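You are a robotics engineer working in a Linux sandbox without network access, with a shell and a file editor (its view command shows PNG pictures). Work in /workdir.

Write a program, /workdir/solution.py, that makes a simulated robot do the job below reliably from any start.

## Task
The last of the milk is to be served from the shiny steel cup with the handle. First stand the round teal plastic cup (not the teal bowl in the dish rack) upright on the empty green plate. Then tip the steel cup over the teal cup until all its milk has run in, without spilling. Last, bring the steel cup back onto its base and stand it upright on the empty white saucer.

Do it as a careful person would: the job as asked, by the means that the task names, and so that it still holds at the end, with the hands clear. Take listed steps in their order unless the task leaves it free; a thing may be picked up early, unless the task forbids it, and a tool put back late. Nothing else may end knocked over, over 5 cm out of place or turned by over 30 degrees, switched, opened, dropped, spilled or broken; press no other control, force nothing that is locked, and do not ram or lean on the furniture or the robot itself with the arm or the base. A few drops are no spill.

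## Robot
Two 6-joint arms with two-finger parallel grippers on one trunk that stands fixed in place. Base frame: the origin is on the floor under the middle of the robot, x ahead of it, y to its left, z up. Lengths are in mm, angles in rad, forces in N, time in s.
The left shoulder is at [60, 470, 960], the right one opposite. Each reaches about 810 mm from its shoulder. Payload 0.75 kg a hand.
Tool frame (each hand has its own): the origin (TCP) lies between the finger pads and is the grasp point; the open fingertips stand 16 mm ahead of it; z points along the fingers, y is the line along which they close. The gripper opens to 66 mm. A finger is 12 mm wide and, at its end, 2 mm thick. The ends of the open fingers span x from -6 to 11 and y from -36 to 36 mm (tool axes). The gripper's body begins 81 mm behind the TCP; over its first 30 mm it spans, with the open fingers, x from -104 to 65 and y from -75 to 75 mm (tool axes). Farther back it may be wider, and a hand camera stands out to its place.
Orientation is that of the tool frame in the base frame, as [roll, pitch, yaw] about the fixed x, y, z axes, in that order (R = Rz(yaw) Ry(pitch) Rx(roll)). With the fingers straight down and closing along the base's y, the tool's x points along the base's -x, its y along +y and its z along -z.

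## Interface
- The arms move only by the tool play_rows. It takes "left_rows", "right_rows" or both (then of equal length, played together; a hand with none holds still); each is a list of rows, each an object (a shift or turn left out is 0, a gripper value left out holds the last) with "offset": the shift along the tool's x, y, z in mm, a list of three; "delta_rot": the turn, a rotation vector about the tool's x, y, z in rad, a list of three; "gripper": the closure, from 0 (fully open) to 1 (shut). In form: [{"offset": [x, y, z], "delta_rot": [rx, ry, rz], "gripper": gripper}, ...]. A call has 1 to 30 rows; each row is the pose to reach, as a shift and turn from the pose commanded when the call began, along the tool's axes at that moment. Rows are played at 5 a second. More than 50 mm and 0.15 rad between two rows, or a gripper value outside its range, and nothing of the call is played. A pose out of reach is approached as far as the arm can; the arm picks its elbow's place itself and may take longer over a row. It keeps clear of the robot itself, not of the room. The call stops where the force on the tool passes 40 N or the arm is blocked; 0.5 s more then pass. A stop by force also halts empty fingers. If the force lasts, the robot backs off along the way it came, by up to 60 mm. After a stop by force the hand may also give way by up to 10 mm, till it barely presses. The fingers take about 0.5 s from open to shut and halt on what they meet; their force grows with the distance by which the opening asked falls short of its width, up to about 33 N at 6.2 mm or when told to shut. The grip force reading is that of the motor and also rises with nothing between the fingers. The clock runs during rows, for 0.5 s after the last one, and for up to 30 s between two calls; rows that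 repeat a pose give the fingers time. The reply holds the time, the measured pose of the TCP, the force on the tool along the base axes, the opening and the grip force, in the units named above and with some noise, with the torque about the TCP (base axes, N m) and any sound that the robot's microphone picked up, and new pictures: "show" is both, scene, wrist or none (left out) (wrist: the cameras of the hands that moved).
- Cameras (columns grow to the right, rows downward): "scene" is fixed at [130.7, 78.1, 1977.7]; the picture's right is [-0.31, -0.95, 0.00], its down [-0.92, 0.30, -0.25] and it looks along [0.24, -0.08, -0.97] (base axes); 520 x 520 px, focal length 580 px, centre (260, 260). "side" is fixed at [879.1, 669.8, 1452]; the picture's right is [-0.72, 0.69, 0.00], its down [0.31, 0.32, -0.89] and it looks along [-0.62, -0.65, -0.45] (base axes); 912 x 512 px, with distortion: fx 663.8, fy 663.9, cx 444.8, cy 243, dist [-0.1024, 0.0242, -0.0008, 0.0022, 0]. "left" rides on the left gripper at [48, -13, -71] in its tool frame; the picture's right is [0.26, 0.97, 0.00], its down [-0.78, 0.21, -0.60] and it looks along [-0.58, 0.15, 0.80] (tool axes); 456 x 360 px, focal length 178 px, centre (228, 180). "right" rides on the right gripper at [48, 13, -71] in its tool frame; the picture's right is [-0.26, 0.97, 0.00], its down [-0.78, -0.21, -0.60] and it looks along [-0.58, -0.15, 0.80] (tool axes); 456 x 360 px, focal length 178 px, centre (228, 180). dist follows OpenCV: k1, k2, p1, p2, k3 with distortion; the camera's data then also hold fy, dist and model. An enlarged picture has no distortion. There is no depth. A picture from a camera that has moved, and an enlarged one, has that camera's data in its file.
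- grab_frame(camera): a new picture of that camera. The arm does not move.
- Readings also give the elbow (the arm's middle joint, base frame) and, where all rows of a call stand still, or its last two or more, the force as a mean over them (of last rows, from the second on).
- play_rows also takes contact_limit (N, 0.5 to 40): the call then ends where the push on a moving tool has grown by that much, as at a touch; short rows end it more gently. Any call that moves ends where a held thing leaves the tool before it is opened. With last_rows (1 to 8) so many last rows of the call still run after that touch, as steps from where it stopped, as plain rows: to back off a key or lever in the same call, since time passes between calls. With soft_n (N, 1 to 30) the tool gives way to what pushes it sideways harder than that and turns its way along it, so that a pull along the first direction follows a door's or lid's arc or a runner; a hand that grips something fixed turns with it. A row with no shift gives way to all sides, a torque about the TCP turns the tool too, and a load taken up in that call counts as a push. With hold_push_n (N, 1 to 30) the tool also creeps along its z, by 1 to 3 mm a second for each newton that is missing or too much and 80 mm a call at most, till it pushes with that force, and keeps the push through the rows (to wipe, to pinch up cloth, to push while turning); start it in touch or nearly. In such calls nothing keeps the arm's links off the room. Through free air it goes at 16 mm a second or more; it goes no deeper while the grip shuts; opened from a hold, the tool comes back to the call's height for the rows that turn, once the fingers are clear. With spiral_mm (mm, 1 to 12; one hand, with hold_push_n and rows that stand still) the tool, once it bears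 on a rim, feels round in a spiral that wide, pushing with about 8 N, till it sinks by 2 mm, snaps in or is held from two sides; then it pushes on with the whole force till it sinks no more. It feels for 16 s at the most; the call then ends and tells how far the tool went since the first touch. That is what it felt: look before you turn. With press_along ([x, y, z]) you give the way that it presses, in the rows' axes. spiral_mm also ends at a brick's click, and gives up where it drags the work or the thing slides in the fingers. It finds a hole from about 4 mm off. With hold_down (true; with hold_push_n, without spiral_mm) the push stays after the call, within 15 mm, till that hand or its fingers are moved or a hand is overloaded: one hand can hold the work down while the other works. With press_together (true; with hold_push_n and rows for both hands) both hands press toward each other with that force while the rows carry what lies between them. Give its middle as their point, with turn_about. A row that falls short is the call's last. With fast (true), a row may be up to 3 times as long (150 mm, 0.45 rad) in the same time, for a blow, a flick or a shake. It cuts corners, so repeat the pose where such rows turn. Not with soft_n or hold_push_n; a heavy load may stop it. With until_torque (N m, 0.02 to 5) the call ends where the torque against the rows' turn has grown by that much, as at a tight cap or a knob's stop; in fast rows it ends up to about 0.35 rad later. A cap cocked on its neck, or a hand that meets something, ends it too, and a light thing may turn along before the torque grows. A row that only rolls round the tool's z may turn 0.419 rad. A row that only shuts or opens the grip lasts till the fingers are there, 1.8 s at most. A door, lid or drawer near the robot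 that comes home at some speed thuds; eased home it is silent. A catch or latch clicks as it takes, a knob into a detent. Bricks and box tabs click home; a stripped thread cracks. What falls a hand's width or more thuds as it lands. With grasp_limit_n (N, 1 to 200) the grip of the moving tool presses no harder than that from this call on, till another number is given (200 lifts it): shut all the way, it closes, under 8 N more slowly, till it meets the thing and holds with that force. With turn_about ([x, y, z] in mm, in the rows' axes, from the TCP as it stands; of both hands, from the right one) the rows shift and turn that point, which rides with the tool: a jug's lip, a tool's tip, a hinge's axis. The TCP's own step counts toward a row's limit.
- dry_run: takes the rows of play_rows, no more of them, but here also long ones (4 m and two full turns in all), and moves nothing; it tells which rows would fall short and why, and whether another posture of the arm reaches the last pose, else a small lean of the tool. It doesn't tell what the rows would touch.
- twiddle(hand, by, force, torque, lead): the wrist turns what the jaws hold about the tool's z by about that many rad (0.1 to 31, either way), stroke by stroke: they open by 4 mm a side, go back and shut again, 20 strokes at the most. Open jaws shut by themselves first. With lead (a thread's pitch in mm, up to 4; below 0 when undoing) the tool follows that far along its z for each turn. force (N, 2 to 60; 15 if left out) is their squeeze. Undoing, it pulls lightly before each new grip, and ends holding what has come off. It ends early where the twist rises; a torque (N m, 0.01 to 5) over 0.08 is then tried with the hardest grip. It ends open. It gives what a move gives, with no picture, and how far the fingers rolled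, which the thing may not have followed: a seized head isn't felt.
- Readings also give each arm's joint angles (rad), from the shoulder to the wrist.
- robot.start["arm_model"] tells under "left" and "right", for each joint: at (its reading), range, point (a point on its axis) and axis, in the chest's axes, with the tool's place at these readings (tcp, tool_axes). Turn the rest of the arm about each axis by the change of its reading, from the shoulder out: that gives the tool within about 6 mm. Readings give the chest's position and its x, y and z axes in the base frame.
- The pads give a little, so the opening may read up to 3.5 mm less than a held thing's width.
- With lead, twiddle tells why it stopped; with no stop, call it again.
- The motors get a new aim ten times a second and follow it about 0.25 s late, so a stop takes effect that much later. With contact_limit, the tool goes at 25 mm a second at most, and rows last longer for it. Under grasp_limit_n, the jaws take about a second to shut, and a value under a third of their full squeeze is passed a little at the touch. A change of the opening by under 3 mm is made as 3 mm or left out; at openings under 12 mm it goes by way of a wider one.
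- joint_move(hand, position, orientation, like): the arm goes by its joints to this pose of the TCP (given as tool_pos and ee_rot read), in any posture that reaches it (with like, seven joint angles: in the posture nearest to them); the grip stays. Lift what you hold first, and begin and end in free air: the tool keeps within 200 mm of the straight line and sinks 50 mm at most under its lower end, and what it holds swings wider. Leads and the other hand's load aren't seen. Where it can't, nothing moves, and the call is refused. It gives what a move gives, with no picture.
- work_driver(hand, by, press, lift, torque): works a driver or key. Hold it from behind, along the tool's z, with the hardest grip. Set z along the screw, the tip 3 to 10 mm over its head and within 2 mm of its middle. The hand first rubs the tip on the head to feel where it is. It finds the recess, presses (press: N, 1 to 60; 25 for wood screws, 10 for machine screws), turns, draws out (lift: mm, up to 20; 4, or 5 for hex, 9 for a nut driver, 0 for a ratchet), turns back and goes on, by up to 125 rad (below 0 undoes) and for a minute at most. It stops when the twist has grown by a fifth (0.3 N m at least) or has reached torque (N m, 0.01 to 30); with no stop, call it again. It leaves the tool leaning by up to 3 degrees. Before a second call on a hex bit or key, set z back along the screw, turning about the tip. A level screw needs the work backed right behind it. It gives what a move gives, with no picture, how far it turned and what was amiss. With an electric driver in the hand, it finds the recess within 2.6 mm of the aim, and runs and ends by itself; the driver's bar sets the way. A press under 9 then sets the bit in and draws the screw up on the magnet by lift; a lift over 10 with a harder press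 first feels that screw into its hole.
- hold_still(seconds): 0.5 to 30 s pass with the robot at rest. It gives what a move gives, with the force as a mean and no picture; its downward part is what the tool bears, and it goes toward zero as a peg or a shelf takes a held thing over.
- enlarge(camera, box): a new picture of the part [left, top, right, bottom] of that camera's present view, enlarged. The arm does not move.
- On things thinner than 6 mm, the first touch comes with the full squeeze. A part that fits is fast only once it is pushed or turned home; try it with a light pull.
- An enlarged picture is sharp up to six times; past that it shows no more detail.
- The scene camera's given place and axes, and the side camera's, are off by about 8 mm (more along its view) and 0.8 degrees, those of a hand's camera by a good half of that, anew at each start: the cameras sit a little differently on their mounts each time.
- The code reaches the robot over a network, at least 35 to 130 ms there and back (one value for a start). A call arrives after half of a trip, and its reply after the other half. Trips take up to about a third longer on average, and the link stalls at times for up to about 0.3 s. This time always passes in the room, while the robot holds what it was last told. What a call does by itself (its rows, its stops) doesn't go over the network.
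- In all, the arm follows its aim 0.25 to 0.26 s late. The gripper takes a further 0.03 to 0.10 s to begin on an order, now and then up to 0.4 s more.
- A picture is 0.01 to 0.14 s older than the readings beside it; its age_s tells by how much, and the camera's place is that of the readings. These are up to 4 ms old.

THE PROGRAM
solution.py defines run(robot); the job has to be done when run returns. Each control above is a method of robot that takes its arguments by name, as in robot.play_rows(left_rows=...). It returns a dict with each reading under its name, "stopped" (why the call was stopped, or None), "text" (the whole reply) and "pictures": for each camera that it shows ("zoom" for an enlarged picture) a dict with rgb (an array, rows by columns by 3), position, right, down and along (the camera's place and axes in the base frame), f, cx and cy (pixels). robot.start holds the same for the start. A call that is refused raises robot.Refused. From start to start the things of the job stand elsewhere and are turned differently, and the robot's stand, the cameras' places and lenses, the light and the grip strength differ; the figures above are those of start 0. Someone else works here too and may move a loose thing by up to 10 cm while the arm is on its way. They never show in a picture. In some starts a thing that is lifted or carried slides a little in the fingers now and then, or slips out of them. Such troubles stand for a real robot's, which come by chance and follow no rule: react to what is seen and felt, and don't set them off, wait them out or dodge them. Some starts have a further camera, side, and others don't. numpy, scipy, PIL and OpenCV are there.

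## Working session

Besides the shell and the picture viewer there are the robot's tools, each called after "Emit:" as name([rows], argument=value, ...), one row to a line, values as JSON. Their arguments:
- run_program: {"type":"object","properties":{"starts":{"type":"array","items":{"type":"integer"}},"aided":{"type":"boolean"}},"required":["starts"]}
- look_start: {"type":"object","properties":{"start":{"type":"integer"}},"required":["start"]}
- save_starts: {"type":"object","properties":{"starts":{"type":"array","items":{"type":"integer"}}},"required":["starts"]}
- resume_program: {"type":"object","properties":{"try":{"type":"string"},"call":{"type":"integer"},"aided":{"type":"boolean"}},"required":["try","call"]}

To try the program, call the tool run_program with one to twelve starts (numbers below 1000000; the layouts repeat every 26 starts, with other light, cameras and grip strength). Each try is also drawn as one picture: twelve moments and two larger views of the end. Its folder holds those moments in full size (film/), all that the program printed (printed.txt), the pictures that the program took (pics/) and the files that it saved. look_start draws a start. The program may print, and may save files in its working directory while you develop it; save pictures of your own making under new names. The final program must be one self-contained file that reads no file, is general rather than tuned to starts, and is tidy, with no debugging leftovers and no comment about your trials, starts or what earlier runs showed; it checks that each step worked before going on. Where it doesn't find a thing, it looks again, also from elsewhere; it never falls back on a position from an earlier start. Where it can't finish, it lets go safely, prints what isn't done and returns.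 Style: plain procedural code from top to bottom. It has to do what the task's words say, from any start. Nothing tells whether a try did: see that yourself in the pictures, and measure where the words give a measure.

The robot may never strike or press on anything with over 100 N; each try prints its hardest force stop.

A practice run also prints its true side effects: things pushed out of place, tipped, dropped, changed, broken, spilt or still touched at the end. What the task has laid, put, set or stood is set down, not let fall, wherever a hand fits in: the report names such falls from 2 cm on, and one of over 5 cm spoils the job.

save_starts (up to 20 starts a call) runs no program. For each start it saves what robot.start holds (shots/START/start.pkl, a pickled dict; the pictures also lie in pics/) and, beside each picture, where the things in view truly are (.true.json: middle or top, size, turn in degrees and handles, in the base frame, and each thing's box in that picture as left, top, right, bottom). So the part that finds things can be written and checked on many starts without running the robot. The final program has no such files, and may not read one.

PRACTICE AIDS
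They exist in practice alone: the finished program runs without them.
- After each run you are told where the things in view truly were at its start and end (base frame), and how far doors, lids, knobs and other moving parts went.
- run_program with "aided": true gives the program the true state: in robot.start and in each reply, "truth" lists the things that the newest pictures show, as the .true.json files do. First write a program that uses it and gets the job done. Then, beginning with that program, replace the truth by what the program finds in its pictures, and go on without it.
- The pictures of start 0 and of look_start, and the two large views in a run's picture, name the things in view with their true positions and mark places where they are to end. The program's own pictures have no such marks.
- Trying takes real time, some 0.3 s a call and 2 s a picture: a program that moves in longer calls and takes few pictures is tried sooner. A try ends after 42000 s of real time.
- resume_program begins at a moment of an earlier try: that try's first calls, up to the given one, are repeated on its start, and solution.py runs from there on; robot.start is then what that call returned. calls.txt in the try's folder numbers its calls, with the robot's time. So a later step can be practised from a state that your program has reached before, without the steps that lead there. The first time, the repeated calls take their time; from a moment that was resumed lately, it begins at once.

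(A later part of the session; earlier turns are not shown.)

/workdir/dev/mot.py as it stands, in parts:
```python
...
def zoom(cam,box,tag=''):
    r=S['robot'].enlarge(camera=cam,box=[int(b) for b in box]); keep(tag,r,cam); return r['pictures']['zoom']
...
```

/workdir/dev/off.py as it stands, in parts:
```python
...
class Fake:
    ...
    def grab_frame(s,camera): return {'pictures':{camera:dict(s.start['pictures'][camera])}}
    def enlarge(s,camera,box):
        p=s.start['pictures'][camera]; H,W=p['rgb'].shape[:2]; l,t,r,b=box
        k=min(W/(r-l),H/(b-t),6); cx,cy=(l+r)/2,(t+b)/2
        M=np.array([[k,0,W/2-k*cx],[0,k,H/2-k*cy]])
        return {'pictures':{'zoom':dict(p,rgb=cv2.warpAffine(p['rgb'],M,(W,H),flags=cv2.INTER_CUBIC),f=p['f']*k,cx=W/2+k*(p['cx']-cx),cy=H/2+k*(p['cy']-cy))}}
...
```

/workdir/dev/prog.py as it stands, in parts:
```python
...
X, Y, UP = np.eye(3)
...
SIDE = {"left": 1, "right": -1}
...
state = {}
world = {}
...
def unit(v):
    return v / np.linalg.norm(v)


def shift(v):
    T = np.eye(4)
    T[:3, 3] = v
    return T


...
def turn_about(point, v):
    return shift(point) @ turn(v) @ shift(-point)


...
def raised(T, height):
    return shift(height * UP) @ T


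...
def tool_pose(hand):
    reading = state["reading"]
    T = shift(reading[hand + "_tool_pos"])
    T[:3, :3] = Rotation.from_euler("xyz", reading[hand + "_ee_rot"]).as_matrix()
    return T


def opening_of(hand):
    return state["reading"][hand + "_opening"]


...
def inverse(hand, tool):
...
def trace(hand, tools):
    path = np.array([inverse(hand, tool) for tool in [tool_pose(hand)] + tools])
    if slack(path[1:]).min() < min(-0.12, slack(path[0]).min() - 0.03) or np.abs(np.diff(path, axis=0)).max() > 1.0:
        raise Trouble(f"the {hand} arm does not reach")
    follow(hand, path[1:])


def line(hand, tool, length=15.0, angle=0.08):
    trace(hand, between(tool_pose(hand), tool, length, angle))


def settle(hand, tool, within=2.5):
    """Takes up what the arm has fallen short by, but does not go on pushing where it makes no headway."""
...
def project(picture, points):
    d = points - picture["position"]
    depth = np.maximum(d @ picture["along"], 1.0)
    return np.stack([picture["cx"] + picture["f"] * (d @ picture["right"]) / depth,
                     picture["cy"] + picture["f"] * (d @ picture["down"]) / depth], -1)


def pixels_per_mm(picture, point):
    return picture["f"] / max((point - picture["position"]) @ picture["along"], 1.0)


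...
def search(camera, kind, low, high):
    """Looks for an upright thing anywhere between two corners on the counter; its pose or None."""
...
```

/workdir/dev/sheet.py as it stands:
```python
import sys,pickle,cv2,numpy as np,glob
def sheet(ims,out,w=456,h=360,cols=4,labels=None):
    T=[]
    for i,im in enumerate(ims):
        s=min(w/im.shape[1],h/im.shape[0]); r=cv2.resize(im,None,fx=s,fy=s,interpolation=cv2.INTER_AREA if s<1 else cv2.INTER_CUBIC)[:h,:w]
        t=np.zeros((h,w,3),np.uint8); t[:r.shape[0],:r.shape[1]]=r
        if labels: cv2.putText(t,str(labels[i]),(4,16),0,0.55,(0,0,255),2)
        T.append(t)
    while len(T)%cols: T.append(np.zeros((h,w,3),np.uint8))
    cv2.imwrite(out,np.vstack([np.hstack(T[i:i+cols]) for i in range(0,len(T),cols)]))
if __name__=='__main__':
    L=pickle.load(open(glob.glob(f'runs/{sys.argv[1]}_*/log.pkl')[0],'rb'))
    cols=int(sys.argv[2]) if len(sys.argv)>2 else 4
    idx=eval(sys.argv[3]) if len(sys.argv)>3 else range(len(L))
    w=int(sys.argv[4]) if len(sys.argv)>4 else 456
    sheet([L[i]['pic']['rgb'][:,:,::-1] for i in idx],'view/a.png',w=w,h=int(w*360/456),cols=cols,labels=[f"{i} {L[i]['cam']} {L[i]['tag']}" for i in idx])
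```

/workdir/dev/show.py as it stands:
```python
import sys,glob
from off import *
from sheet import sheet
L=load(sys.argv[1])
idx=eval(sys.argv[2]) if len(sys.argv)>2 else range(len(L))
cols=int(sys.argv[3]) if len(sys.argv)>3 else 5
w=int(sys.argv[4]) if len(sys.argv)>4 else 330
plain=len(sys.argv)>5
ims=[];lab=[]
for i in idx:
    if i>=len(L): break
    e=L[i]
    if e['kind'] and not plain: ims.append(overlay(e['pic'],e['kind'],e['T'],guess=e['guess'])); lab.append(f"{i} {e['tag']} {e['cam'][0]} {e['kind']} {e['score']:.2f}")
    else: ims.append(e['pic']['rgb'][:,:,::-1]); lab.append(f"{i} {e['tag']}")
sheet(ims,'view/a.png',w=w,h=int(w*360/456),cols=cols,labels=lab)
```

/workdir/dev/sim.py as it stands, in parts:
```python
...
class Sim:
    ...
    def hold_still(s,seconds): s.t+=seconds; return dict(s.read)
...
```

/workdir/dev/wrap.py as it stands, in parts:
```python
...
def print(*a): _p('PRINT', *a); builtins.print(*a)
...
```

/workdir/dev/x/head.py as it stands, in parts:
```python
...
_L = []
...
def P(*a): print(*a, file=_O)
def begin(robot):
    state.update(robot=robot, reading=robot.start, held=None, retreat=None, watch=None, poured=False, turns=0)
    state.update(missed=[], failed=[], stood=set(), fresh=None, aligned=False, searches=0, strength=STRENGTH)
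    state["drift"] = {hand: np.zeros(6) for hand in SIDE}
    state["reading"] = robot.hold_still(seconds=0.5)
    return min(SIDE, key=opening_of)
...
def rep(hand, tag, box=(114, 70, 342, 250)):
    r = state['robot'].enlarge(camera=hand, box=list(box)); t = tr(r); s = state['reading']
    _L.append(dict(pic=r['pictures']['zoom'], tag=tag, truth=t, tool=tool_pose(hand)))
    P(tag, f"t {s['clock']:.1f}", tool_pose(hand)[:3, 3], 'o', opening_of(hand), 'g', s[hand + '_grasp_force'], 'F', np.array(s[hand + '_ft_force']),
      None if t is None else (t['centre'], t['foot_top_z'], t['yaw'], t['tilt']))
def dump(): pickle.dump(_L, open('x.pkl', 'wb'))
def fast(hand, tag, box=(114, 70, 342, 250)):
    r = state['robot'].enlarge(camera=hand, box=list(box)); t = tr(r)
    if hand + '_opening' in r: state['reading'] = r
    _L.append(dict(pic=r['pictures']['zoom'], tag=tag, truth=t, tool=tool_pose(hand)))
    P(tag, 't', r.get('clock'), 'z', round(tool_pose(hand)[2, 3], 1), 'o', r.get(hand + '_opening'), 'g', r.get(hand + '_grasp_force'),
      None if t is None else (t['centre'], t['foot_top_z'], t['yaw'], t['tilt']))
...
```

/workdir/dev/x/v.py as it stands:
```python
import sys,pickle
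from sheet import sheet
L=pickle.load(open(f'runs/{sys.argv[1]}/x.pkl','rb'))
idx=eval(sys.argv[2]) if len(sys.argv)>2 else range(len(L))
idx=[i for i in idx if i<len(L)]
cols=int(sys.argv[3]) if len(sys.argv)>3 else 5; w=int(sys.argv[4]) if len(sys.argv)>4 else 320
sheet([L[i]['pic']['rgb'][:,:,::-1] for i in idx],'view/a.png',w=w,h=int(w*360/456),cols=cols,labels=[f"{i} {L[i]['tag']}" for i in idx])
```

```bash
cd /workdir && for r in 019_start0 019_start11 024_start2 030_start19 030_start2 034_start44 036_start44; do echo == $r; grep -m1 -B4 -A3 "left the tool" runs/$r/out.txt | cut -c1-170; done
```

```text
== 019_start0
[  59.7 c56] PRINT Trying again, because the right arm was stopped: stopped in row 2 (right hand): the force on the tool passed its limit at 40 N (the readings are from a
[  59.7 c56] clear_hands 
[  63.7 c57]      left 17 [ 295.9  472.5 1161.6] F [ 9.4 -0.3  9.6] o 66.0 q [ -1.9 -34.1 103.6   1.5  88.9  -1.7]
[  63.7 c57] carry [ 506.7 -274.   926.4] yaw 123 lean [-0.  0.]
[  65.5 c58]    !! stopped in row 4 (right hand): the held thing left the tool; the commanded pose is now the measured one ['stopped in row 4 (right hand): the held thing
[  65.5 c58]      right 7 [293.  -36.3 962.8] F [2.1 6.2 3.6] o 3.0 q [63.  15.1 91.2 -3.9 53.6 -3.6]
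[  65.5 c58] PRINT Trying again, because the right arm was stopped: stopped in row 4 (right hand): the held thing left the tool; the commanded pose is now the measured on
[  65.5 c58] clear_hands 
== 019_start11
[  55.6 c47] PRINT Trying again, because the right arm was stopped: stopped in row 4 (right hand): the force on the tool passed its limit at 40 N (the readings are from a
[  55.6 c47] clear_hands 
[  60.5 c48]      left 21 [ 292.9  471.2 1164.6] F [ 8.5 -1.6 10.5] o 66.0 q [ -1.2 -34.6 103.2   1.1  89.5  -1.1]
[  60.5 c48] carry [ 568.5 -279.2  928.6] yaw -7 lean [-0. -0.]
[  62.4 c49]    !! stopped in row 4 (right hand): the held thing left the tool; the commanded pose is now the measured one ['stopped in row 4 (right hand): the held thing
[  62.4 c49]      right 8 [302.  -58.1 961.7] F [2.9 5.9 2.7] o 3.2 q [ 65.7  17.5  87.3 -16.3  64.8   9.9]
[  62.4 c49] PRINT Trying again, because the right arm was stopped: stopped in row 4 (right hand): the held thing left the tool; the commanded pose is now the measured on
[  62.4 c49] clear_hands 
== 024_start2
[  95.3 c84]   -> opening 7.0 level -1.2 grasp off [-1.9 -0.6 -1.6]
[  95.3 c84] carry [491.2 118.4 930.8] yaw -38 lean [0. 0.]
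[  97.1 c85]      left 5 [542.3  58.2 997. ] F [  3.7  -2.  -12.4] o 5.1 q [ 33.   36.8  56.5  29.9  56.4 -30.4]
[  98.8 c86]      left 5 [ 533.3   63.8 1028.6] F [  7.8  -4.4 -10.2] o 4.8 q [ 33.   33.5  56.3  28.8  59.2 -28.5]
[ 100.6 c87]    !! stopped in row 4 (left hand): the held thing left the tool; the commanded pose is now the measured one ['stopped in row 4 (left hand): the held thing l
[ 100.6 c87]      left 5 [ 525.8   68.2 1061.9] F [-6.5  4.1 -4.2] o 0.0 q [ 33.   30.6  55.3  28.4  61.5 -27.4]
[ 100.6 c87] PRINT Trying again, because the left arm was stopped: stopped in row 4 (left hand): the held thing left the tool; the commanded pose is now the measured one
[ 100.6 c87] clear_hands 
== 030_start19
[ 253.5 c185]   #72 peek slid true [481.4 -66. ] foot 899.0 yaw -138 tilt 1 | held [490.4 -62.8 896.1] yaw -142 lean [-0.1 -0.4]
[ 253.5 c185]   -> [490.4 -62.8 896.1] yaw -142 lean [-0.1 -0.4] opening 9.5
[ 253.5 c185] stand_on saucer
[ 253.5 c185] carry [379.9 196.6 947.3] yaw 169 lean [0. 0.]
[ 256.2 c186]    !! stopped in row 8 (left hand): the held thing left the tool; the commanded pose is now the measured one ['stopped in row 8 (left hand): the held thing 
[ 256.2 c186]      left 12 [ 426.3 -105.3  990.4] F [-3.6  9.7 -2.8] o 0.0 q [ 61.6  36.1  68.4 -40.1  22.1  36.2]
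[ 256.2 c186] PRINT Trying again, because the left arm was stopped: stopped in row 8 (left hand): the held thing left the tool; the commanded pose is now the measured one
[ 256.2 c186] clear_hands 
== 030_start2
[ 150.6 c113]   -> opening 9.3 level -6.0 grasp off [-0.1  2.2 -0.6]
[ 150.6 c113] pour 
[ 150.6 c113] carry [ 448.4 -167.6  993. ] yaw -95 lean [0. 0.]
[ 154.1 c114]      right 12 [ 483.1   -6.4 1004.9] F [  0.2   1.3 -10.7] o 19.2 q [ 59.2  33.1  69.  -55.7  49.9  82.3]
[ 155.2 c115]    !! stopped in row 1 (right hand): the held thing left the tool; the commanded pose is now the measured one ['stopped in row 1 (right hand): the held thin
[ 155.2 c115]      right 3 [ 483.2   -7.  1014.1] F [ 0.9 -0.7 -0.5] o 0.0 q [ 59.2  32.3  68.8 -55.7  49.9  82.5]
[ 155.2 c115] PRINT Trying again, because the right arm was stopped: stopped in row 1 (right hand): the held thing left the tool; the commanded pose is now the measured o
[ 155.2 c115] clear_hands 
== 034_start44
up10 t 116.1 [561.6  93.3 985.7] o 9.4 g 33.9 F [ -1.   -0.1 -13.4] ([604.0, 124.0, 971.0], [926.0, 1016.0], 44.0, 2)
up11 t 116.9 [561.3  93.1 990.6] o 9.4 g 33.0 F [  0.2  -0.4 -13.9] ([604.0, 124.0, 976.0], [931.0, 1021.0], 44.0, 2)
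up12 t 117.8 [561.4  93.3 996.6] o 9.4 g 33.6 F [ -0.6  -1.1 -13.7] ([604.0, 124.0, 982.0], [937.0, 1027.0], 44.0, 2)
up13 t 118.7 [ 561.5   93.2 1002.2] o 11.8 g 5.7 F [  0.7  -0.7 -12.6] ([600.0, 116.0, 968.0], [899.0, 1036.0], 40.0, 26)
the left arm was stopped: stopped in row 1 (left hand): the held thing left the tool; the commanded pose is now the measured one
end t 120.1 [ 562.    93.5 1018.4] o 0.0 g 24.2 F [ 0.8 -1.1  0.4] ([592.0, 91.0, 942.0], [900.0, 985.0], 55.0, 0)
== 036_start44
start t 106.3 [563.2  94.4 956.4] o 9.4 g 33.5 F [-11.2   8.2   1.2] ([606.0, 126.0, 943.0], [900.0, 986.0], 44.0, 0)
['stopped', 'text', 'every row is in reach', 'truth', 'pictures']
the left arm was stopped: stopped in row 1 (left hand): the held thing left the tool; the commanded pose is now the measured one
w0 t None z 1006.4 o None g None ([597.0, 107.0, 942.0], [900.0, 985.0], 56.0, 0)
w1 t None z 1006.4 o None g None ([597.0, 107.0, 942.0], [900.0, 985.0], 56.0, 0)
w2 t None z 1006.4 o None g None ([597.0, 107.0, 942.0], [900.0, 985.0], 56.0, 0)
```

```bash
cd /workdir && cat > dev/slips.py <<'EOF'
import re, sys, glob
for pre in sys.argv[1:]:
  for d in sorted(glob.glob(f'runs/{pre}*')):
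    out = []; kind = None
    for l in open(d + '/out.txt'):
        m = re.search(r'\] take (\w+) (\w+) side=(\S+)', l)
        if m: kind = m.group(2) + ('' if m.group(3) == '0' else 'H'); out.append('| ' + kind)
        m = re.search(r'peek (taken|carried|slid) true \[.*?\] foot (\S+) yaw (\S+) tilt (\S+) \| held \[(.*?)\] yaw (\S+)', l)
        if m and kind:
            dy = (float(m.group(3)) - float(m.group(6)) + 180) % 360 - 180
            out.append(f"{m.group(1)[0]}:t{m.group(4)}" + (f",y{dy:.0f}" if kind != 'cup' else ''))
        m = re.search(r'opening ([\d.]+)', l)
        if m and kind and kind.endswith('H'): out.append('o' + m.group(1))
    print(d[5:], ' '.join(out))
EOF
python3 dev/slips.py 047 051 054 | cut -c1-260
```

```text
047_start2 | cup t:t0 c:t2 | pot t:t6,y-27 s:t3,y-39 | potH t:t0,y3 o5.1 s:t2,y3 o4.8 c:t1,y2 o4.8 c:t7,y6 o3.2 | potH t:t1,y4 o5.1 c:t2,y0 o4.5
047_start41 | cup t:t1 c:t3 | potH t:t1,y-1 o5.2 c:t1,y-2 o5.2 c:t2,y-8 o4.8
047_start44 | cup t:t0 c:t7 | potH t:t0,y2 o5.0 c:t1,y2 o5.0 c:t2,y1 o4.6
047_start62 | cup t:t1 c:t2 | potH t:t0,y-2 o5.3 | potH t:t0,y-3 o5.6 | potH t:t0,y-4 o5.6 c:t1,y-1 o5.0 c:t1,y3 o4.2 | potH t:t0,y5 o5.6 c:t13,y-18 o6.2
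047_start63 | cup t:t1 c:t2 | pot | pot t:t1,y13 s:t5,y19 | pot t:t0,y6 s:t6,y12 | pot t:t0,y18 s:t0,y21 | pot t:t1,y7 s:t11,y15 | potH t:t0,y-3 o5.6 s:t0,y-2 o5.6 | potH t:t0,y0 o5.6 c:t1,y-1 o5.6 c:t4,y2 o5.2
047_start66 | cup t:t1 c:t5 | potH t:t1,y-2 o5.0 c:t7,y5 o4.7 c:t3,y-5 o2.9 | pot | pot | pot | pot | pot | pot | pot | pot | pot | pot | pot | pot
051_start104 | cup | cup t:t2 c:t2 | potH t:t0,y6 o4.9 s:t2,y4 o4.9 | potH t:t0,y1 o4.9 c:t2,y1 o4.9 c:t7,y3 o4.9
051_start107 | cup t:t0 c:t2 | potH t:t0,y-2 o5.6 s:t0,y-3 o5.6 | potH t:t1,y-5 o5.0 c:t8,y-4 o5.0 c:t3,y-7 o5.0
051_start109 | cup t:t1 c:t2 | potH t:t0,y3 o5.5 s:t0,y2 o5.1 | potH t:t0,y2 o6.2 c:t1,y2 o5.9 c:t2,y4 o5.9
051_start112 | cup t:t5 c:t5 | pot t:t1,y-11 s:t10,y-20 | potH t:t0,y-2 o4.9 s:t1,y-3 o4.9 | potH t:t0,y-3 o5.2 c:t2,y-3 o5.2 c:t2,y2 o5.2
051_start114 | cup t:t1 c:t2 | potH t:t3,y-3 o6.3 | potH t:t1,y3 o5.2 s:t1,y3 o5.2 | potH t:t2,y-3 o5.2 c:t2,y-4 o5.2 c:t2,y3 o5.2 | potH t:t0,y6 o5.2 c:t1,y6 o5.2
051_start115 | cup t:t0 c:t0 | potH t:t0,y-1 o5.3 s:t0,y-3 o5.3 | potH t:t1,y2 o5.5 c:t1,y3 o5.5 c:t2,y-7 o5.3
051_start123 | cup t:t0 c:t1 | potH t:t0,y-3 o4.9 s:t0,y-5 o4.9 | potH t:t1,y2 o5.3 c:t1,y2 o5.2 c:t3,y0 o5.2 | potH t:t1,y1 o5.2 s:t2,y-3 o5.1 | potH t:t0,y3 o5.2 c:t0,y3 o5.2
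051_start124 | cup t:t1 c:t4 | pot t:t1,y21 s:t6,y29 | potH t:t0,y-1 o4.9 s:t0,y-1 o4.9 c:t2,y0 o4.9 c:t3,y1 o4.9
051_start125 | cup | cup t:t0 c:t1 | pot | pot t:t4,y23 s:t5,y22 | potH t:t1,y4 o4.8 s:t0,y3 o4.6 | potH t:t0,y3 o5.3 c:t1,y2 o5.1 c:t5,y3 o5.1
051_start126 | cup t:t6 c:t6 | potH t:t0,y-2 o4.7 s:t2,y3 o4.5 | potH t:t1,y-3 o4.9 | potH t:t1,y-2 o4.9 | potH t:t0,y-2 o5.6 | potH t:t1,y-3 o5.0 s:t5,y1 o5.0 | potH t:t0,y6 o6.1 | potH t:t0,y3 o5.0 c:t1,y3 o5.0 c:t4,y5 o5.0 | potH t:t1,y2 o5.6 c:t1,y2 o5.6 c
051_start128 | cup | cup | cup | cup t:t3 c:t4 | potH t:t0,y1 o4.8 s:t4,y3 o4.8 | potH t:t1,y-4 o4.8 c:t2,y-4 o4.8 c:t0,y-6 o4.8
051_start129 | cup t:t5 c:t6 | potH t:t0,y0 o5.2 s:t2,y2 o5.2 | potH | potH t:t0,y2 o4.9 s:t0,y1 o4.9 c:t0,y2 o4.9 c:t3,y3 o4.9 c:t19,y-33 o5.2 c:t22,y-52 o9.4 c:t35,y-60 o9.1 | pot t:t0,y-6 s:t2,y-4 | pot t:t0,y-5 s:t2,y-5 | pot t:t1,y-1 s:t2,y-2 | pot t:t0,y
054_start131 | cup | cup t:t0 c:t5 | pot t:t1,y-8 s:t1,y-7 | potH t:t0,y-2 o5.2 c:t3,y4 o4.8 c:t4,y8 o3.3
054_start134 | cup t:t2 c:t1 | potH t:t0,y-1 o6.2 s:t2,y-1 o6.2 c:t8,y11 o6.2 c:t6,y-3 o5.0
054_start136 | cup t:t1 c:t1 | potH t:t2,y-6 o5.4 c:t2,y-5 o5.4 c:t5,y3 o5.3
054_start137 | cup | cup t:t1 c:t2 | pot t:t0,y-10 s:t1,y-31 | potH t:t0,y0 o4.8 s:t1,y-2 o4.8 | potH t:t0,y-6 o5.5 c:t9,y6 o5.5 c:t4,y-6 o5.3
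054_start139 | cup | cup t:t2 c:t2 | potH t:t0,y-1 o4.9 c:t9,y14 o5.3 c:t6,y6 o4.9
054_start142 | cup t:t1 c:t1 | pot | pot | pot | pot | pot | pot | pot | pot | pot t:t10,y0 s:t19,y-7 | potH t:t0,y6 o5.7 c:t1,y6 o5.7 c:t2,y7 o5.7
054_start143 | cup t:t6 c:t6 | pot t:t2,y-20 s:t7,y-28 | potH t:t0,y0 o4.8 s:t2,y-2 o4.8 | potH t:t0,y-4 o5.2 c:t3,y-5 o5.2 c:t3,y1 o5.2
054_start145 | cup | cup t:t2 c:t3 | potH t:t0,y-3 o6.1 c:t1,y-5 o6.1 c:t3,y-7 o6.0
054_start149 | cup t:t0 c:t1 | potH t:t0,y2 o6.1 s:t0,y-2 o5.9 | potH t:t1,y4 o6.3 c:t2,y4 o6.3 c:t6,y1 o6.1 | potH | potH t:t0,y-3 o6.3 | potH t:t0,y2 o5.2 c:t3,y1 o5.2
054_start152 | cup t:t3 c:t4 | potH t:t0,y-3 o4.9 s:t0,y4 o4.6 | potH t:t1,y-3 o4.7 | potH t:t1,y-3 o5.9 s:t0,y-2 o5.9 c:t4,y-2 o5.9 c:t3,y-2 o5.9 | potH t:t0,y-4 o5.9 c:t11,y15 o5.9 c:t1,y-6 o5.6
054_start154 | cup t:t5 c:t5 | potH t:t1,y0 o4.9 s:t0,y-1 o4.9 | potH t:t1,y-4 o6.3 c:t7,y8 o5.2 c:t2,y-5 o5.2
054_start155 | cup | cup t:t1 c:t10 | potH t:t0,y-1 o4.9 s:t1,y-1 o4.7 | potH t:t0,y3 o5.2 | potH | potH | pot | pot | pot | potH | potH
```

```bash
cd /workdir && export OMP_NUM_THREADS=1 PYTHONPATH=$PYTHONPATH:dev && for r in 054_start155 054_start134 054_start137 054_start139 054_start152 054_start154 051_start107 047_start44; do echo $r $(grep -A1 "\] pour\|stand_on saucer" runs/$r/out.txt | grep carry | cut -c1-70 | tr '\n' ' '); done
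cat > dev/x/x19.py <<'EOF'

def run(robot):
    hand = begin(robot); world.clear()
    state['drift'][hand] = np.array([0., 1, 0, 0, 0, 0])
    rep(hand, 'start')
    t0 = tool_pose(hand); axis = unit(np.cross(t0[:3, 2], UP))
    way = []
    for k in range(1, 15):
        T = raised(t0, 6 * k); way.append(turn_about(T[:3, 3], axis * PHI * min(k / 6, 1)) @ T)
    P('q', np.degrees(inverse(hand, way[0])), np.degrees(inverse(hand, way[-1])))
    try:
        trace(hand, way); fast(hand, 'lifted'); P(opening_of(hand))
        settle(hand, way[-1], 5); fast(hand, 'settled'); P(opening_of(hand))
        state['reading'] = robot.hold_still(seconds=2)
    except Trouble as t: P('trouble', t)
    rep(hand, 'end'); dump()
    print(open('out.txt').read())
EOF
cat > dev/x/mk19.sh <<'EOF'
cd /workdir; ( cat dev/prog.py dev/x/head.py; echo "PHI=$1"; cat dev/x/x19.py ) > solution.py
EOF
bash dev/x/mk19.sh 0.33
```

```text
054_start155 [ 188.5 c132] carry [ 357.6 -273.5 1002. ] yaw -140 lean [0. 0.]
054_start134 [ 100.8 c83] carry [ 360.7 -273.3 1000.6] yaw -160 lean [0. 0.]
054_start137 [ 230.5 c173] carry [ 346.6 -295.9 1003. ] yaw -161 lean [0. 0.] [ 292.1 c208] carry [342.5 68.8 956. ] yaw -171 lean [0. 0.]
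054_start139 [ 131.4 c93] carry [ 310.7 -271.3 1005.1] yaw -147 lean [0. 0.] [ 193.3 c129] carry [316.6 44.6 958.1] yaw -157 lean [0. 0.]
054_start152 [ 242.9 c176] carry [ 433.1 -144.3 992.7] yaw -153 lean [0. 0.] [ 334.7 c246] carry [ 430.6 -133.8 989.6] yaw 174 lean [0. 0.]
054_start154 [ 159.7 c116] carry [ 399.4 -25.5 1006.7] yaw 77 lean [0. 0.] [ 221.4 c152] carry [322.6 215. 959.7] yaw 135 lean [0. 0.]
051_start107 [ 147.5 c114] carry [ 352.7 -341. 989.2] yaw -176 lean [0. 0.] [ 206.4 c148] carry [423.6 47.5 942.2] yaw -179 lean [0. 0.]
047_start44 [ 104.3 c78] carry [ 354.4 -66.6 1000. ] yaw 164 lean [0. 0.] [ 167.3 c114] carry [372.1 287.8 953. ] yaw 161 lean [0. 0.]
```

Emit:
resume_program(try="054_start155", call=132, aided=true)

```text
start 155: the program ran to its end; ended at 198 s after 8 calls; force stops 1, the hardest at 40 N; side effects: milk pot tipped; spilled 19 ml or g; milk pot is still touched; something was spilt; picture: runs/056_start155/film.png
truly, at the start (base frame, mm): plastic cup middle [651.0, -190.0, 925.0], turned 169.0 degrees; bread plate middle [371.0, -252.0, 911.0], turned -7.0 degrees; milk pot middle [547.0, 36.0, 942.0], turned 150.0 degrees; saucer middle [366.0, 210.0, 911.0], turned 103.0 degrees; pestle middle [620.0, 580.0, 970.0], turned -90.0 degrees; strawberry middle [625.0, 414.0, 917.0], turned -91.0 degrees; fruit dish middle [640.0, 410.0, 921.0], turned -90.0 degrees; wiping cloth middle [564.0, 250.0, 901.0], its own corners [[516.0, 351.0, 901.0], [514.0, 153.0, 901.0], [519.0, 150.0, 903.0], [517.0, 349.0, 904.0]], 53% lying open
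truly, at the end (base frame, mm): plastic cup middle [376.0, -253.0, 934.0], turned -145.0 degrees; bread plate middle [371.0, -252.0, 911.0], turned -7.0 degrees; milk pot middle [540.0, -22.0, 1005.0], turned 68.0 degrees; saucer middle [366.0, 210.0, 911.0], turned 103.0 degrees; milk jug middle [657.0, 240.0, 960.0], turned 0.0 degrees; wiping cloth middle [564.0, 250.0, 901.0], its own corners [[516.0, 351.0, 901.0], [514.0, 153.0, 901.0], [519.0, 150.0, 903.0], [517.0, 349.0, 904.0]], 53% lying open; pestle middle [620.0, 580.0, 970.0], turned -90.0 degrees; strawberry middle [625.0, 414.0, 917.0], turned -91.0 degrees; fruit dish middle [640.0, 410.0, 921.0], turned -90.0 degrees; strawberry middle [657.0, 410.0, 920.0], turned -90.0 degrees
truly, parts that move: cutlery unit top drawer slides from 0 (shut) to 576 (open) mm: 0 at the start, 0 to 0 on the way, 0 at the end; blender dial turns from 0 (shut) to 120 (open) degrees: 0 at the start, 0 to 0 on the way, 0 at the end
start t 189.9 [550.2 -13.7 973.6] o 5.2 g 28.3 F [-10.9 -11.5   3.5] ([530.0, 19.0, 943.0], [900.0, 985.0], 102.0, 0)
q [ 51.1  36.2  78.8 -99.3  28.8  30.2] [  51.6   32.8   79.9 -121.1   36.2   47.7]
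lifted t None z 1042.6 o None g None ([540.0, -23.0, 987.0], [924.0, 1051.0], 84.0, 86)
5.4
settled t None z 1058.0 o None g None ([540.0, -23.0, 1003.0], [939.0, 1067.0], 69.0, 86)
5.4
end t 197.8 [ 549.9  -13.3 1060.2] o 5.4 g 28.2 F [  2.2   1.  -12.5] ([540.0, -22.0, 1005.0], [941.0, 1069.0], 68.0, 86)
```

```bash
cd /workdir && sed -n '/take right cup/,/take right cup/p' runs/054_start155/out.txt | head -12 | cut -c1-190; echo; sed -n '/take left pot/,$p' runs/054_start142/out.txt | grep -v "find scene \(plate\|saucer\|cup\)\|overlook\|clear_hands\|PRINT" | head -36 | cut -c1-175
```

```text
[  20.9 c21] take right cup side=0 q=[ 29.1  37.8  60.3  -0.2  50.1 -21. ]
[  20.9 c21] overlook 
[  30.6 c23]   #7 closer_look right cup 0.79 [ 654.6 -192.4  890.7] yaw -5 lean [ 0.7 -3.5] moved [10.4  4.7 -9.3] true [ 651. -190.] foot 900.0 yaw 169 tilt 0
[  33.3 c25]   #8 closer_look right cup 0.78 [ 646.1 -193.6  899.5] yaw -6 lean [-0.8  3.8] moved [-8.4 -1.2  8.8] true [ 651. -190.] foot 900.0 yaw 169 tilt 0
[  35.3 c27]   #9 closer_look right cup 0.69 [ 647.2 -193.4  898.8] yaw -5 lean [0.8 4.5] moved [ 1.   0.3 -0.7] true [ 651. -190.] foot 900.0 yaw 169 tilt 0
[  39.2 c30]   #10 closer_look right cup 0.06 [ 641.8 -181.9  901.2] yaw -6 lean [-0.7  3.2] moved [-5.4 11.5  2.4] true [ 663. -121.] foot 900.0 yaw 170 tilt 0
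[  39.2 c30] PRINT Trying again, because the teal cup is not where it was
[  39.2 c30] clear_hands 
[  42.7 c32]    !! stopped in row 2 (right hand): the force on the tool passed its limit at 40 N (the readings are from after the stop); the commanded pose is now the measured one ['stopped 
[  42.7 c32] PRINT Trying again, because the right arm was stopped: stopped in row 2 (right hand): the force on the tool passed its limit at 40 N (the readings are from after the stop); the 
[  42.7 c32] clear_hands 
[  47.5 c34]   #11 find scene plate 0.98 [ 372.  -257.3  889.5] yaw 0 lean [-0.2  0.5] moved [  3.8   1.2 -10.5] true [ 371. -252.] foot 900.0 yaw -7 tilt 0

[  80.7 c60] take left pot side=0 q=[-34.6  31.2  64.6 -26.8  68.3  32.6]
[  88.1 c62]   #23 closer_look left pot 0.62 [519.6  95.1 893.2] yaw -21 lean [-0.6 -3.3] moved [23.3 -4.8 -6.8] true [495.9 108.6] foot 900.0 yaw -18 tilt 0
[  91.7 c64]   #24 closer_look left pot 0.62 [508.5  84.7 885.8] yaw -20 lean [-3.  -1.3] moved [-11.  -10.4  -7.4] true [495.9 108.6] foot 900.0 yaw -18 tilt 0
[  94.2 c66]   #25 closer_look left pot 0.66 [509.3  90.4 889.1] yaw -20 lean [ 0.  -1.9] moved [0.7 5.7 3.3] true [495.9 108.6] foot 900.0 yaw -18 tilt 0
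[  98.7 c70]   #26 closer_look left pot 0.66 [508.4  90.5 889.5] yaw -21 lean [-0.2 -2.2] moved [-0.8  0.1  0.4] true [495.9 108.6] foot 900.0 yaw -18 tilt 0
[ 102.8 c72]    !! stopped in row 8 (left hand): the force on the tool passed its limit at 40 N (the readings are from after the stop); the commanded pose is now the measured 
[ 111.2 c79]   #30 find scene pot 0.71 [503.3 102.1 880.6] yaw -19 lean [-0.4 -0.5] moved [  6.9   2.2 -19.4] true [495.9 108.6] foot 900.0 yaw -18 tilt 0
[ 111.2 c79] take left pot side=0 q=[-40.2  34.9  55.8  -8.1  70.1 -21.9]
[ 118.4 c81]   #31 closer_look left pot 0.62 [519.6  94.5 893.2] yaw -21 lean [-0.6 -3.2] moved [23.4 -4.9 -6.8] true [495.9 108.6] foot 900.0 yaw -18 tilt 0
[ 122.2 c83]   #32 closer_look left pot 0.72 [514.8 100.2 882.3] yaw -19 lean [ 0.7 -1.6] moved [ -4.8   5.6 -10.9] true [495.9 108.6] foot 900.0 yaw -18 tilt 0
[ 124.3 c85]   #33 closer_look left pot 0.85 [514.8 100.3 887. ] yaw -17 lean [ 0.1 -2. ] moved [0.  0.1 4.7] true [495.9 108.6] foot 900.0 yaw -18 tilt 0
[ 127.8 c88]   #34 closer_look left pot 0.72 [513.6 101.2 887. ] yaw -16 lean [ 0.3 -2.1] moved [-1.3  0.9  0.1] true [495.9 108.6] foot 900.0 yaw -18 tilt 0
[ 132.2 c90]    !! stopped in row 9 (left hand): the force on the tool passed its limit at 40 N (the readings are from after the stop); the commanded pose is now the measured 
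[ 141.2 c97]   #38 find scene pot 0.71 [502.9 101.9 881. ] yaw -19 lean [-0.3 -0.5] moved [  6.7   2.4 -19. ] true [495.9 108.6] foot 900.0 yaw -18 tilt 0
[ 141.2 c97] take left pot side=0 q=[-41.8  35.3  55.   -2.   68.9 -39.7]
[ 148.2 c99]   #39 closer_look left pot 0.60 [519.2  94.7 893.6] yaw -20 lean [-0.6 -3.2] moved [23.2 -4.6 -6.4] true [495.9 108.6] foot 900.0 yaw -18 tilt 0
[ 152.2 c101]   #40 closer_look left pot 0.71 [514.9 100.7 881.9] yaw -19 lean [-2.2 -1.3] moved [ -4.3   6.  -11.7] true [495.9 108.6] foot 900.0 yaw -18 tilt 0
[ 154.8 c103]   #41 closer_look left pot 0.79 [514.8 103.2 887.2] yaw -20 lean [ 0.1 -2.1] moved [-0.1  2.5  5.4] true [495.9 108.6] foot 900.0 yaw -18 tilt 0
[ 160.2 c108]   #42 closer_look left pot 0.69 [513.6 103.1 887.5] yaw -19 lean [-0.2 -2.3] moved [-1.2 -0.1  0.3] true [495.9 108.6] foot 900.0 yaw -18 tilt 0
[ 164.2 c110]    !! stopped in row 8 (left hand): the force on the tool passed its limit at 40 N (the readings are from after the stop); the commanded pose is now the measured
[ 172.9 c117]   #46 find scene pot 0.71 [503.  101.7 880.3] yaw -19 lean [-0.4 -0.5] moved [  7.    2.4 -19.7] true [494.9 108.6] foot 900.0 yaw -18 tilt 0
[ 172.9 c117] take left pot side=0 q=[-36.9  28.4  69.3 -21.3  59.2  15.4]
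[ 180.0 c119]   #47 closer_look left pot 0.63 [519.1  94.6 893.6] yaw -20 lean [-0.7 -3.4] moved [23.3 -4.5 -6.4] true [494.9 108.6] foot 900.0 yaw -18 tilt 0
[ 183.0 c121]   #48 closer_look left pot 0.66 [513.9  93.9 885.6] yaw -21 lean [ 1.3 -2.9] moved [-5.3 -0.7 -8. ] true [494.9 108.6] foot 900.0 yaw -18 tilt 0
[ 185.2 c123]   #49 closer_look left pot 0.65 [513.1  93.5 890.1] yaw -18 lean [ 0.9 -2.5] moved [-0.7 -0.5  4.5] true [494.9 108.6] foot 900.0 yaw -18 tilt 0
[ 189.7 c127]   #50 closer_look left pot 0.61 [512.1  93.8 890.2] yaw -18 lean [ 0.8 -2.4] moved [-1.   0.3  0.1] true [494.9 108.6] foot 900.0 yaw -18 tilt 0
[ 194.1 c129]    !! stopped in row 9 (left hand): the force on the tool passed its limit at 40 N (the readings are from after the stop); the commanded pose is now the measured
[ 202.4 c136]   #54 find scene pot 0.70 [502.8 100.6 881. ] yaw -17 lean [-0.6 -0.6] moved [  6.9   1.5 -19. ] true [494.8 107.3] foot 900.0 yaw -17 tilt 0
[ 202.4 c136] take left pot side=0 q=[-39.7  27.3  71.2 -12.   53.1  -6. ]
[ 210.0 c138]   #55 closer_look left pot 0.60 [519.1  94.1 893.4] yaw -18 lean [-0.6 -3.4] moved [23.3 -4.  -6.6] true [494.8 107.3] foot 900.0 yaw -17 tilt 0
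[ 212.9 c140]   #56 closer_look left pot 0.77 [515.2  97.  889.9] yaw -19 lean [ 0.7 -2.4] moved [-3.9  2.9 -3.5] true [494.8 107.3] foot 900.0 yaw -17 tilt 0
[ 217.7 c144]   #57 closer_look left pot 0.67 [513.7  96.1 891.2] yaw -20 lean [ 0.5 -2.3] moved [-1.5 -0.9  1.3] true [494.8 107.3] foot 900.0 yaw -17 tilt 0
[ 222.2 c146]    !! stopped in row 9 (left hand): the force on the tool passed its limit at 40 N (the readings are from after the stop); the commanded pose is now the measured
[ 230.2 c153]   #61 find scene pot 0.70 [502.4 100.7 881.3] yaw -17 lean [-0.4 -0.5] moved [  6.6   2.7 -18.7] true [494.8 107.3] foot 900.0 yaw -17 tilt 0
[ 230.2 c153] take left pot side=0 q=[-46.1  31.2  64.7  26.6  67.8 -31.7]
[ 238.1 c155]   #62 closer_look left pot 0.62 [519.   94.1 893. ] yaw -17 lean [-0.5 -3.2] moved [23.4 -4.1 -7. ] true [494.8 107.3] foot 900.0 yaw -17 tilt 0
```

```bash
cd /workdir && export OMP_NUM_THREADS=1 PYTHONPATH=$PYTHONPATH:dev && head -4 runs/054_start142/out.txt; grep -h -A1 "calibrate left" runs/05[14]*/out.txt | grep -- "->" | cut -c14- | tr '\n' ' '; python3 dev/show.py 054_start142 "[25,26,34,42,50,57]" 3 420
```

```text
[   0.0 c0] calibrate right
[   6.8 c4]   -> [ 45.3  14.1 -69. ]
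[   6.8 c4] calibrate left
[  11.0 c8]   -> [ 44.1 -12.1 -64.6]
 -> [ 45.7 -17.7 -66.3]  -> [ 47.1 -13.3 -73.9]  -> [ 49.8 -10.5 -76.4]  -> [ 43.4 -11.4 -71.2]  -> [ 50.7 -14.8 -75.1]  -> [ 50.5 -10.8 -78.5]  -> [ 50.7 -15.5 -67.8]  -> [ 51.1 -10.5 -73.2]  -> [ 50.1 -12.3 -75.1]  -> [ 39.7 -14.4 -64.9]  -> [ 53.9 -14.  -73. ]  -> [ 49.5 -10.  -67.6]  -> [ 53.6 -11.7 -74.9]  -> [ 43.1 -12.1 -61.4]  -> [ 47.1 -10.5 -67.7]  -> [ 44.4 -10.9 -73.3]  -> [ 48.  -16.2 -65.1]  -> [ 44.1 -12.1 -64.6]  -> [ 52.3 -14.3 -74.1]  -> [ 46.3 -11.3 -68.8]  -> [ 53.2  -9.3 -76.2]  -> [ 51.4 -13.9 -71.7]  -> [ 49.9 -11.4 -67.8]  -> [ 46.2 -12.6 -68. ] 
```

View /workdir/view/a.png

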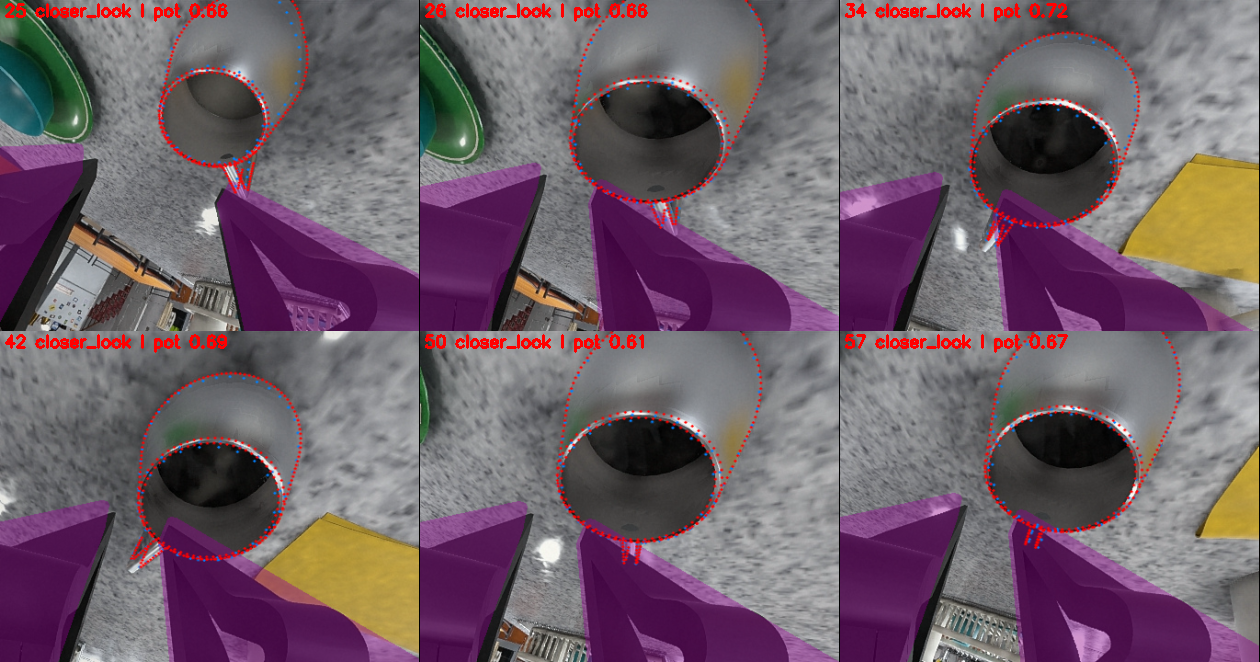

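```bash
cd /workdir && export OMP_NUM_THREADS=1 PYTHONPATH=$PYTHONPATH:dev && cat > dev/x/x20.py <<'EOF'

def run(robot):
    state.update(robot=robot, reading=robot.start, held=None); hand = 'left'
    state["drift"] = {h: np.array([0., 1, 0, 0, 0, 0]) for h in SIDE}
    rep(hand, 'start'); P(np.degrees(inverse(hand, tool_pose(hand))), tool_pose(hand)[:3, :3].round(2).tolist())
    for cam in ('side', 'scene'):
        try:
            p = robot.grab_frame(camera=cam)['pictures'][cam]; p = dict(p, f=p.get('f', p.get('fx')))
            c = tool_pose(hand)[:3, 3]; uv = project(p, c); r = 130 * pixels_per_mm(p, c)
            pic = robot.enlarge(camera=cam, box=[int(uv[0] - r), int(uv[1] - r), int(uv[0] + r), int(uv[1] + r)])['pictures']['zoom']
            _L.append(dict(pic=pic, tag=cam, truth={'tilt': 0}))
        except Exception as e: P(cam, e)
    try:
        for k in range(5):
            line(hand, shift(-4 * UP) @ tool_pose(hand), 4); rep(hand, f'd{k}')
    except Trouble as t: P(t)
    dump(); print(open('out.txt').read())
EOF
cat dev/prog.py dev/x/head.py dev/x/x20.py > solution.py
```

```text
(no output)
```

Emit:
resume_program(try="054_start142", call=71, aided=true)

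```text
start 142: the program ran to its end; ended at 106 s after 15 calls; force stops 0; side effects: milk pot is still touched; picture: runs/057_start142/film.png
truly, at the start (base frame, mm): plastic cup middle [598.0, -138.0, 925.0], turned -163.0 degrees; bread plate middle [354.0, -82.0, 911.0], turned 108.0 degrees; milk pot middle [513.0, 103.0, 942.0], turned 162.0 degrees; saucer middle [307.0, 143.0, 911.0], turned -10.0 degrees; strawberry middle [625.0, 464.0, 917.0], turned -91.0 degrees; wiping cloth middle [564.0, 300.0, 901.0], its own corners [[516.0, 401.0, 901.0], [514.0, 203.0, 901.0], [519.0, 200.0, 903.0], [517.0, 399.0, 904.0]], 53% lying open; pestle middle [620.0, 630.0, 970.0], turned -90.0 degrees; fruit dish middle [640.0, 460.0, 921.0], turned -90.0 degrees; strawberry middle [657.0, 460.0, 920.0], turned -90.0 degrees
truly, at the end (base frame, mm): plastic cup middle [354.0, -79.0, 934.0], turned -137.0 degrees; bread plate middle [354.0, -82.0, 911.0], turned 108.0 degrees; milk pot middle [513.0, 102.0, 943.0], turned 161.0 degrees; saucer middle [307.0, 143.0, 911.0], turned -10.0 degrees; wiping cloth middle [564.0, 300.0, 901.0], its own corners [[516.0, 401.0, 901.0], [514.0, 203.0, 901.0], [519.0, 200.0, 903.0], [517.0, 399.0, 904.0]], 53% lying open; milk jug middle [657.0, 290.0, 960.0], turned 0.0 degrees; strawberry middle [625.0, 464.0, 917.0], turned -91.0 degrees; fruit dish middle [640.0, 460.0, 921.0], turned -90.0 degrees; strawberry middle [657.0, 460.0, 920.0], turned -90.0 degrees
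start t 100.6 [ 490.4   77.1 1003.2] o 26.0 g 0.1 F [17.9 -9.2 13.6] ([513.0, 103.0, 943.0], [900.0, 985.0], 162.0, 0)
[-34.2  31.9  60.2 -26.5  68.3  34.1] [[-0.45, 0.89, 0.05], [0.75, 0.4, -0.53], [-0.5, -0.2, -0.84]]
d0 t 101.9 [ 490.4   77.2 1003.1] o 25.9 g 0.1 F [16.3 -8.5 16.1] ([513.0, 103.0, 943.0], [900.0, 985.0], 162.0, 0)
d1 t 102.9 [ 490.4   76.4 1003.3] o 25.8 g 0.0 F [11.1 -4.  14.6] ([513.0, 103.0, 943.0], [900.0, 986.0], 162.0, 1)
d2 t 103.7 [ 490.1   75.5 1003.5] o 25.8 g 0.0 F [14.6 -6.7 19.2] ([513.0, 102.0, 943.0], [899.0, 987.0], 161.0, 1)
d3 t 104.6 [ 490.2   75.  1003.4] o 25.6 g 0.0 F [13.2 -6.2 20. ] ([513.0, 102.0, 943.0], [899.0, 988.0], 161.0, 2)
d4 t 105.5 [ 490.7   75.4 1003.2] o 25.6 g 0.0 F [12.3 -5.4 22.9] ([513.0, 102.0, 943.0], [899.0, 988.0], 161.0, 2)
```

```bash
cd /workdir && export OMP_NUM_THREADS=1 PYTHONPATH=$PYTHONPATH:dev && python3 dev/x/v.py 057_start142 "[0,1,2,6]" 2 560 2>&1 | tail -2
```

```text
(no output)
```

View /workdir/view/a.png

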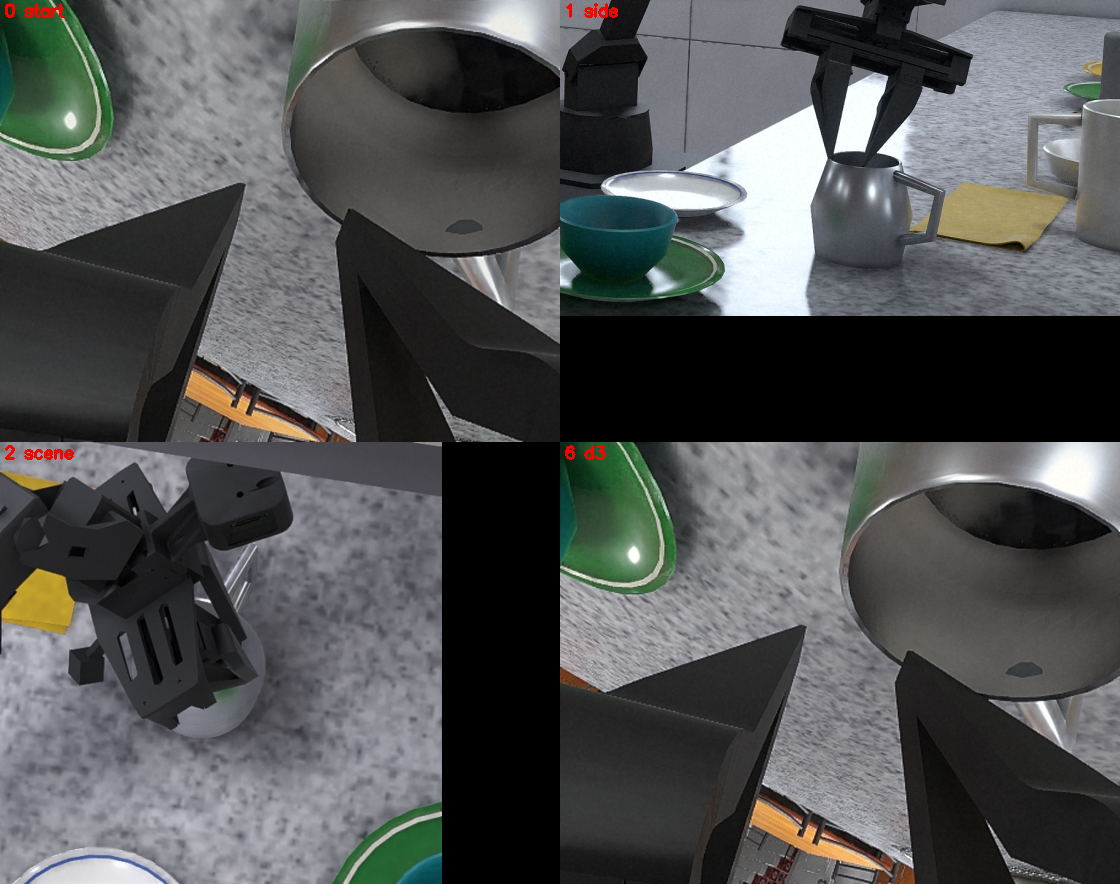

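```bash
cd /workdir && export OMP_NUM_THREADS=1 PYTHONPATH=$PYTHONPATH:dev && ls runs/054_start142/pics | head -12; head -9 runs/054_start142/calls.txt; cat runs/054_start142/pics/$(ls runs/054_start142/pics | grep json | sed -n 8p) | head -c 700; ls dev/*.py
```

```text
000_left.json
000_left.png
000_right.json
000_right.png
000_scene.json
000_scene.png
000_side.json
000_side.png
002_zoom.json
002_zoom.png
005_zoom.json
005_zoom.png
1 4.4 s play_rows
2 4.5 s enlarge
3 6.8 s play_rows
4 6.9 s enlarge
5 8.7 s play_rows
6 8.8 s enlarge
7 11.0 s play_rows
8 11.1 s enlarge
9 11.2 s grab_frame
{"position": [237.9, 455.6, 1201.0], "right": [-0.2375, 0.9669, -0.0928], "down": [0.5069, 0.2049, 0.8372], "along": [0.8286, 0.1518, -0.5389], "f": 355.1, "cx": 228.0, "cy": 180.0, "age_s": 0.04}dev/bench.py
dev/bench_make.py
dev/dbg.py
dev/drops.py
dev/e1.py
dev/e10.py
dev/e2.py
dev/e3.py
dev/e4.py
dev/e40.py
dev/e41.py
dev/e5.py
dev/e6.py
dev/e7.py
dev/e8.py
dev/e80.py
dev/e9.py
dev/exp.py
dev/kin.py
dev/lay.py
dev/mkpour.py
dev/mot.py
dev/off.py
dev/p1.py
dev/p1_c3.py
dev/p1_c4.py
dev/p1_c5.py
dev/p1_c6.py
dev/p1_c7.py
dev/p1_c8.py
dev/p1_c9.py
dev/p2.py
dev/p2_c3.py
dev/p2_c4.py
dev/p2_c5.py
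dev/p2_c6.py
dev/p2_c7.py
dev/p2_c8.py
dev/p2_c9.py
dev/p3.py
dev/p3_c3.py
dev/p3_c4.py
dev/p3_c5.py
dev/p3_c6.py
dev/p3_c7.py
dev/p3_c8.py
dev/p3_c9.py
dev/pours.py
dev/prog.py
dev/reach.py
dev/rel.py
dev/sheet.py
dev/show.py
dev/sides.py
dev/sim.py
dev/slips.py
dev/solution_keep.py
dev/sub.py
dev/t1.py
dev/t10.py
dev/t11.py
dev/t12.py
dev/t128.py
dev/t128b.py
dev/t13.py
dev/t14.py
dev/t15.py
dev/t16.py
dev/t17.py
dev/t18.py
dev/t19.py
dev/t2.py
dev/t20.py
dev/t21.py
dev/t22.py
dev/t23.py
dev/t24.py
dev/t25.py
dev/t26.py
dev/t27.py
dev/t28.py
dev/t3.py
dev/t30.py
dev/t31.py
dev/t32.py
dev/t33.py
dev/t34.py
dev/t35.py
dev/t36.py
dev/t37.py
dev/t38.py
dev/t39.py
dev/t4.py
dev/t40.py
dev/t41.py
dev/t42.py
dev/t43.py
dev/t44.py
dev/t45.py
dev/t4m.py
dev/t5.py
dev/t62.py
dev/t62b.py
dev/vis.py
dev/wrap.py
dev/wraptest.py
```

```bash
cd /workdir && export OMP_NUM_THREADS=1 PYTHONPATH=$PYTHONPATH:dev && ls runs/054_start142/pics | grep png | sed -n 5,10p; cat > dev/c1.py <<'EOF'
import sys, glob, json, cv2, numpy as np
run = sys.argv[1]
fs = sorted(glob.glob(f'runs/{run}/pics/*zoom.png'))[:4]
ims = [cv2.imread(f) for f in fs]
print(fs, ims[0].shape)
out = np.vstack([np.hstack(ims[:2]), np.hstack(ims[2:])])
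cv2.imwrite('view/a.png', cv2.resize(out, None, fx=1.25, fy=1.25))
EOF
python3 dev/c1.py 054_start142
```

```text
002_zoom.png
005_zoom.png
007_zoom.png
009_zoom.png
010_scene.png
011_zoom.png
['runs/054_start142/pics/002_zoom.png', 'runs/054_start142/pics/005_zoom.png', 'runs/054_start142/pics/007_zoom.png', 'runs/054_start142/pics/009_zoom.png'] (360, 456, 3)
```

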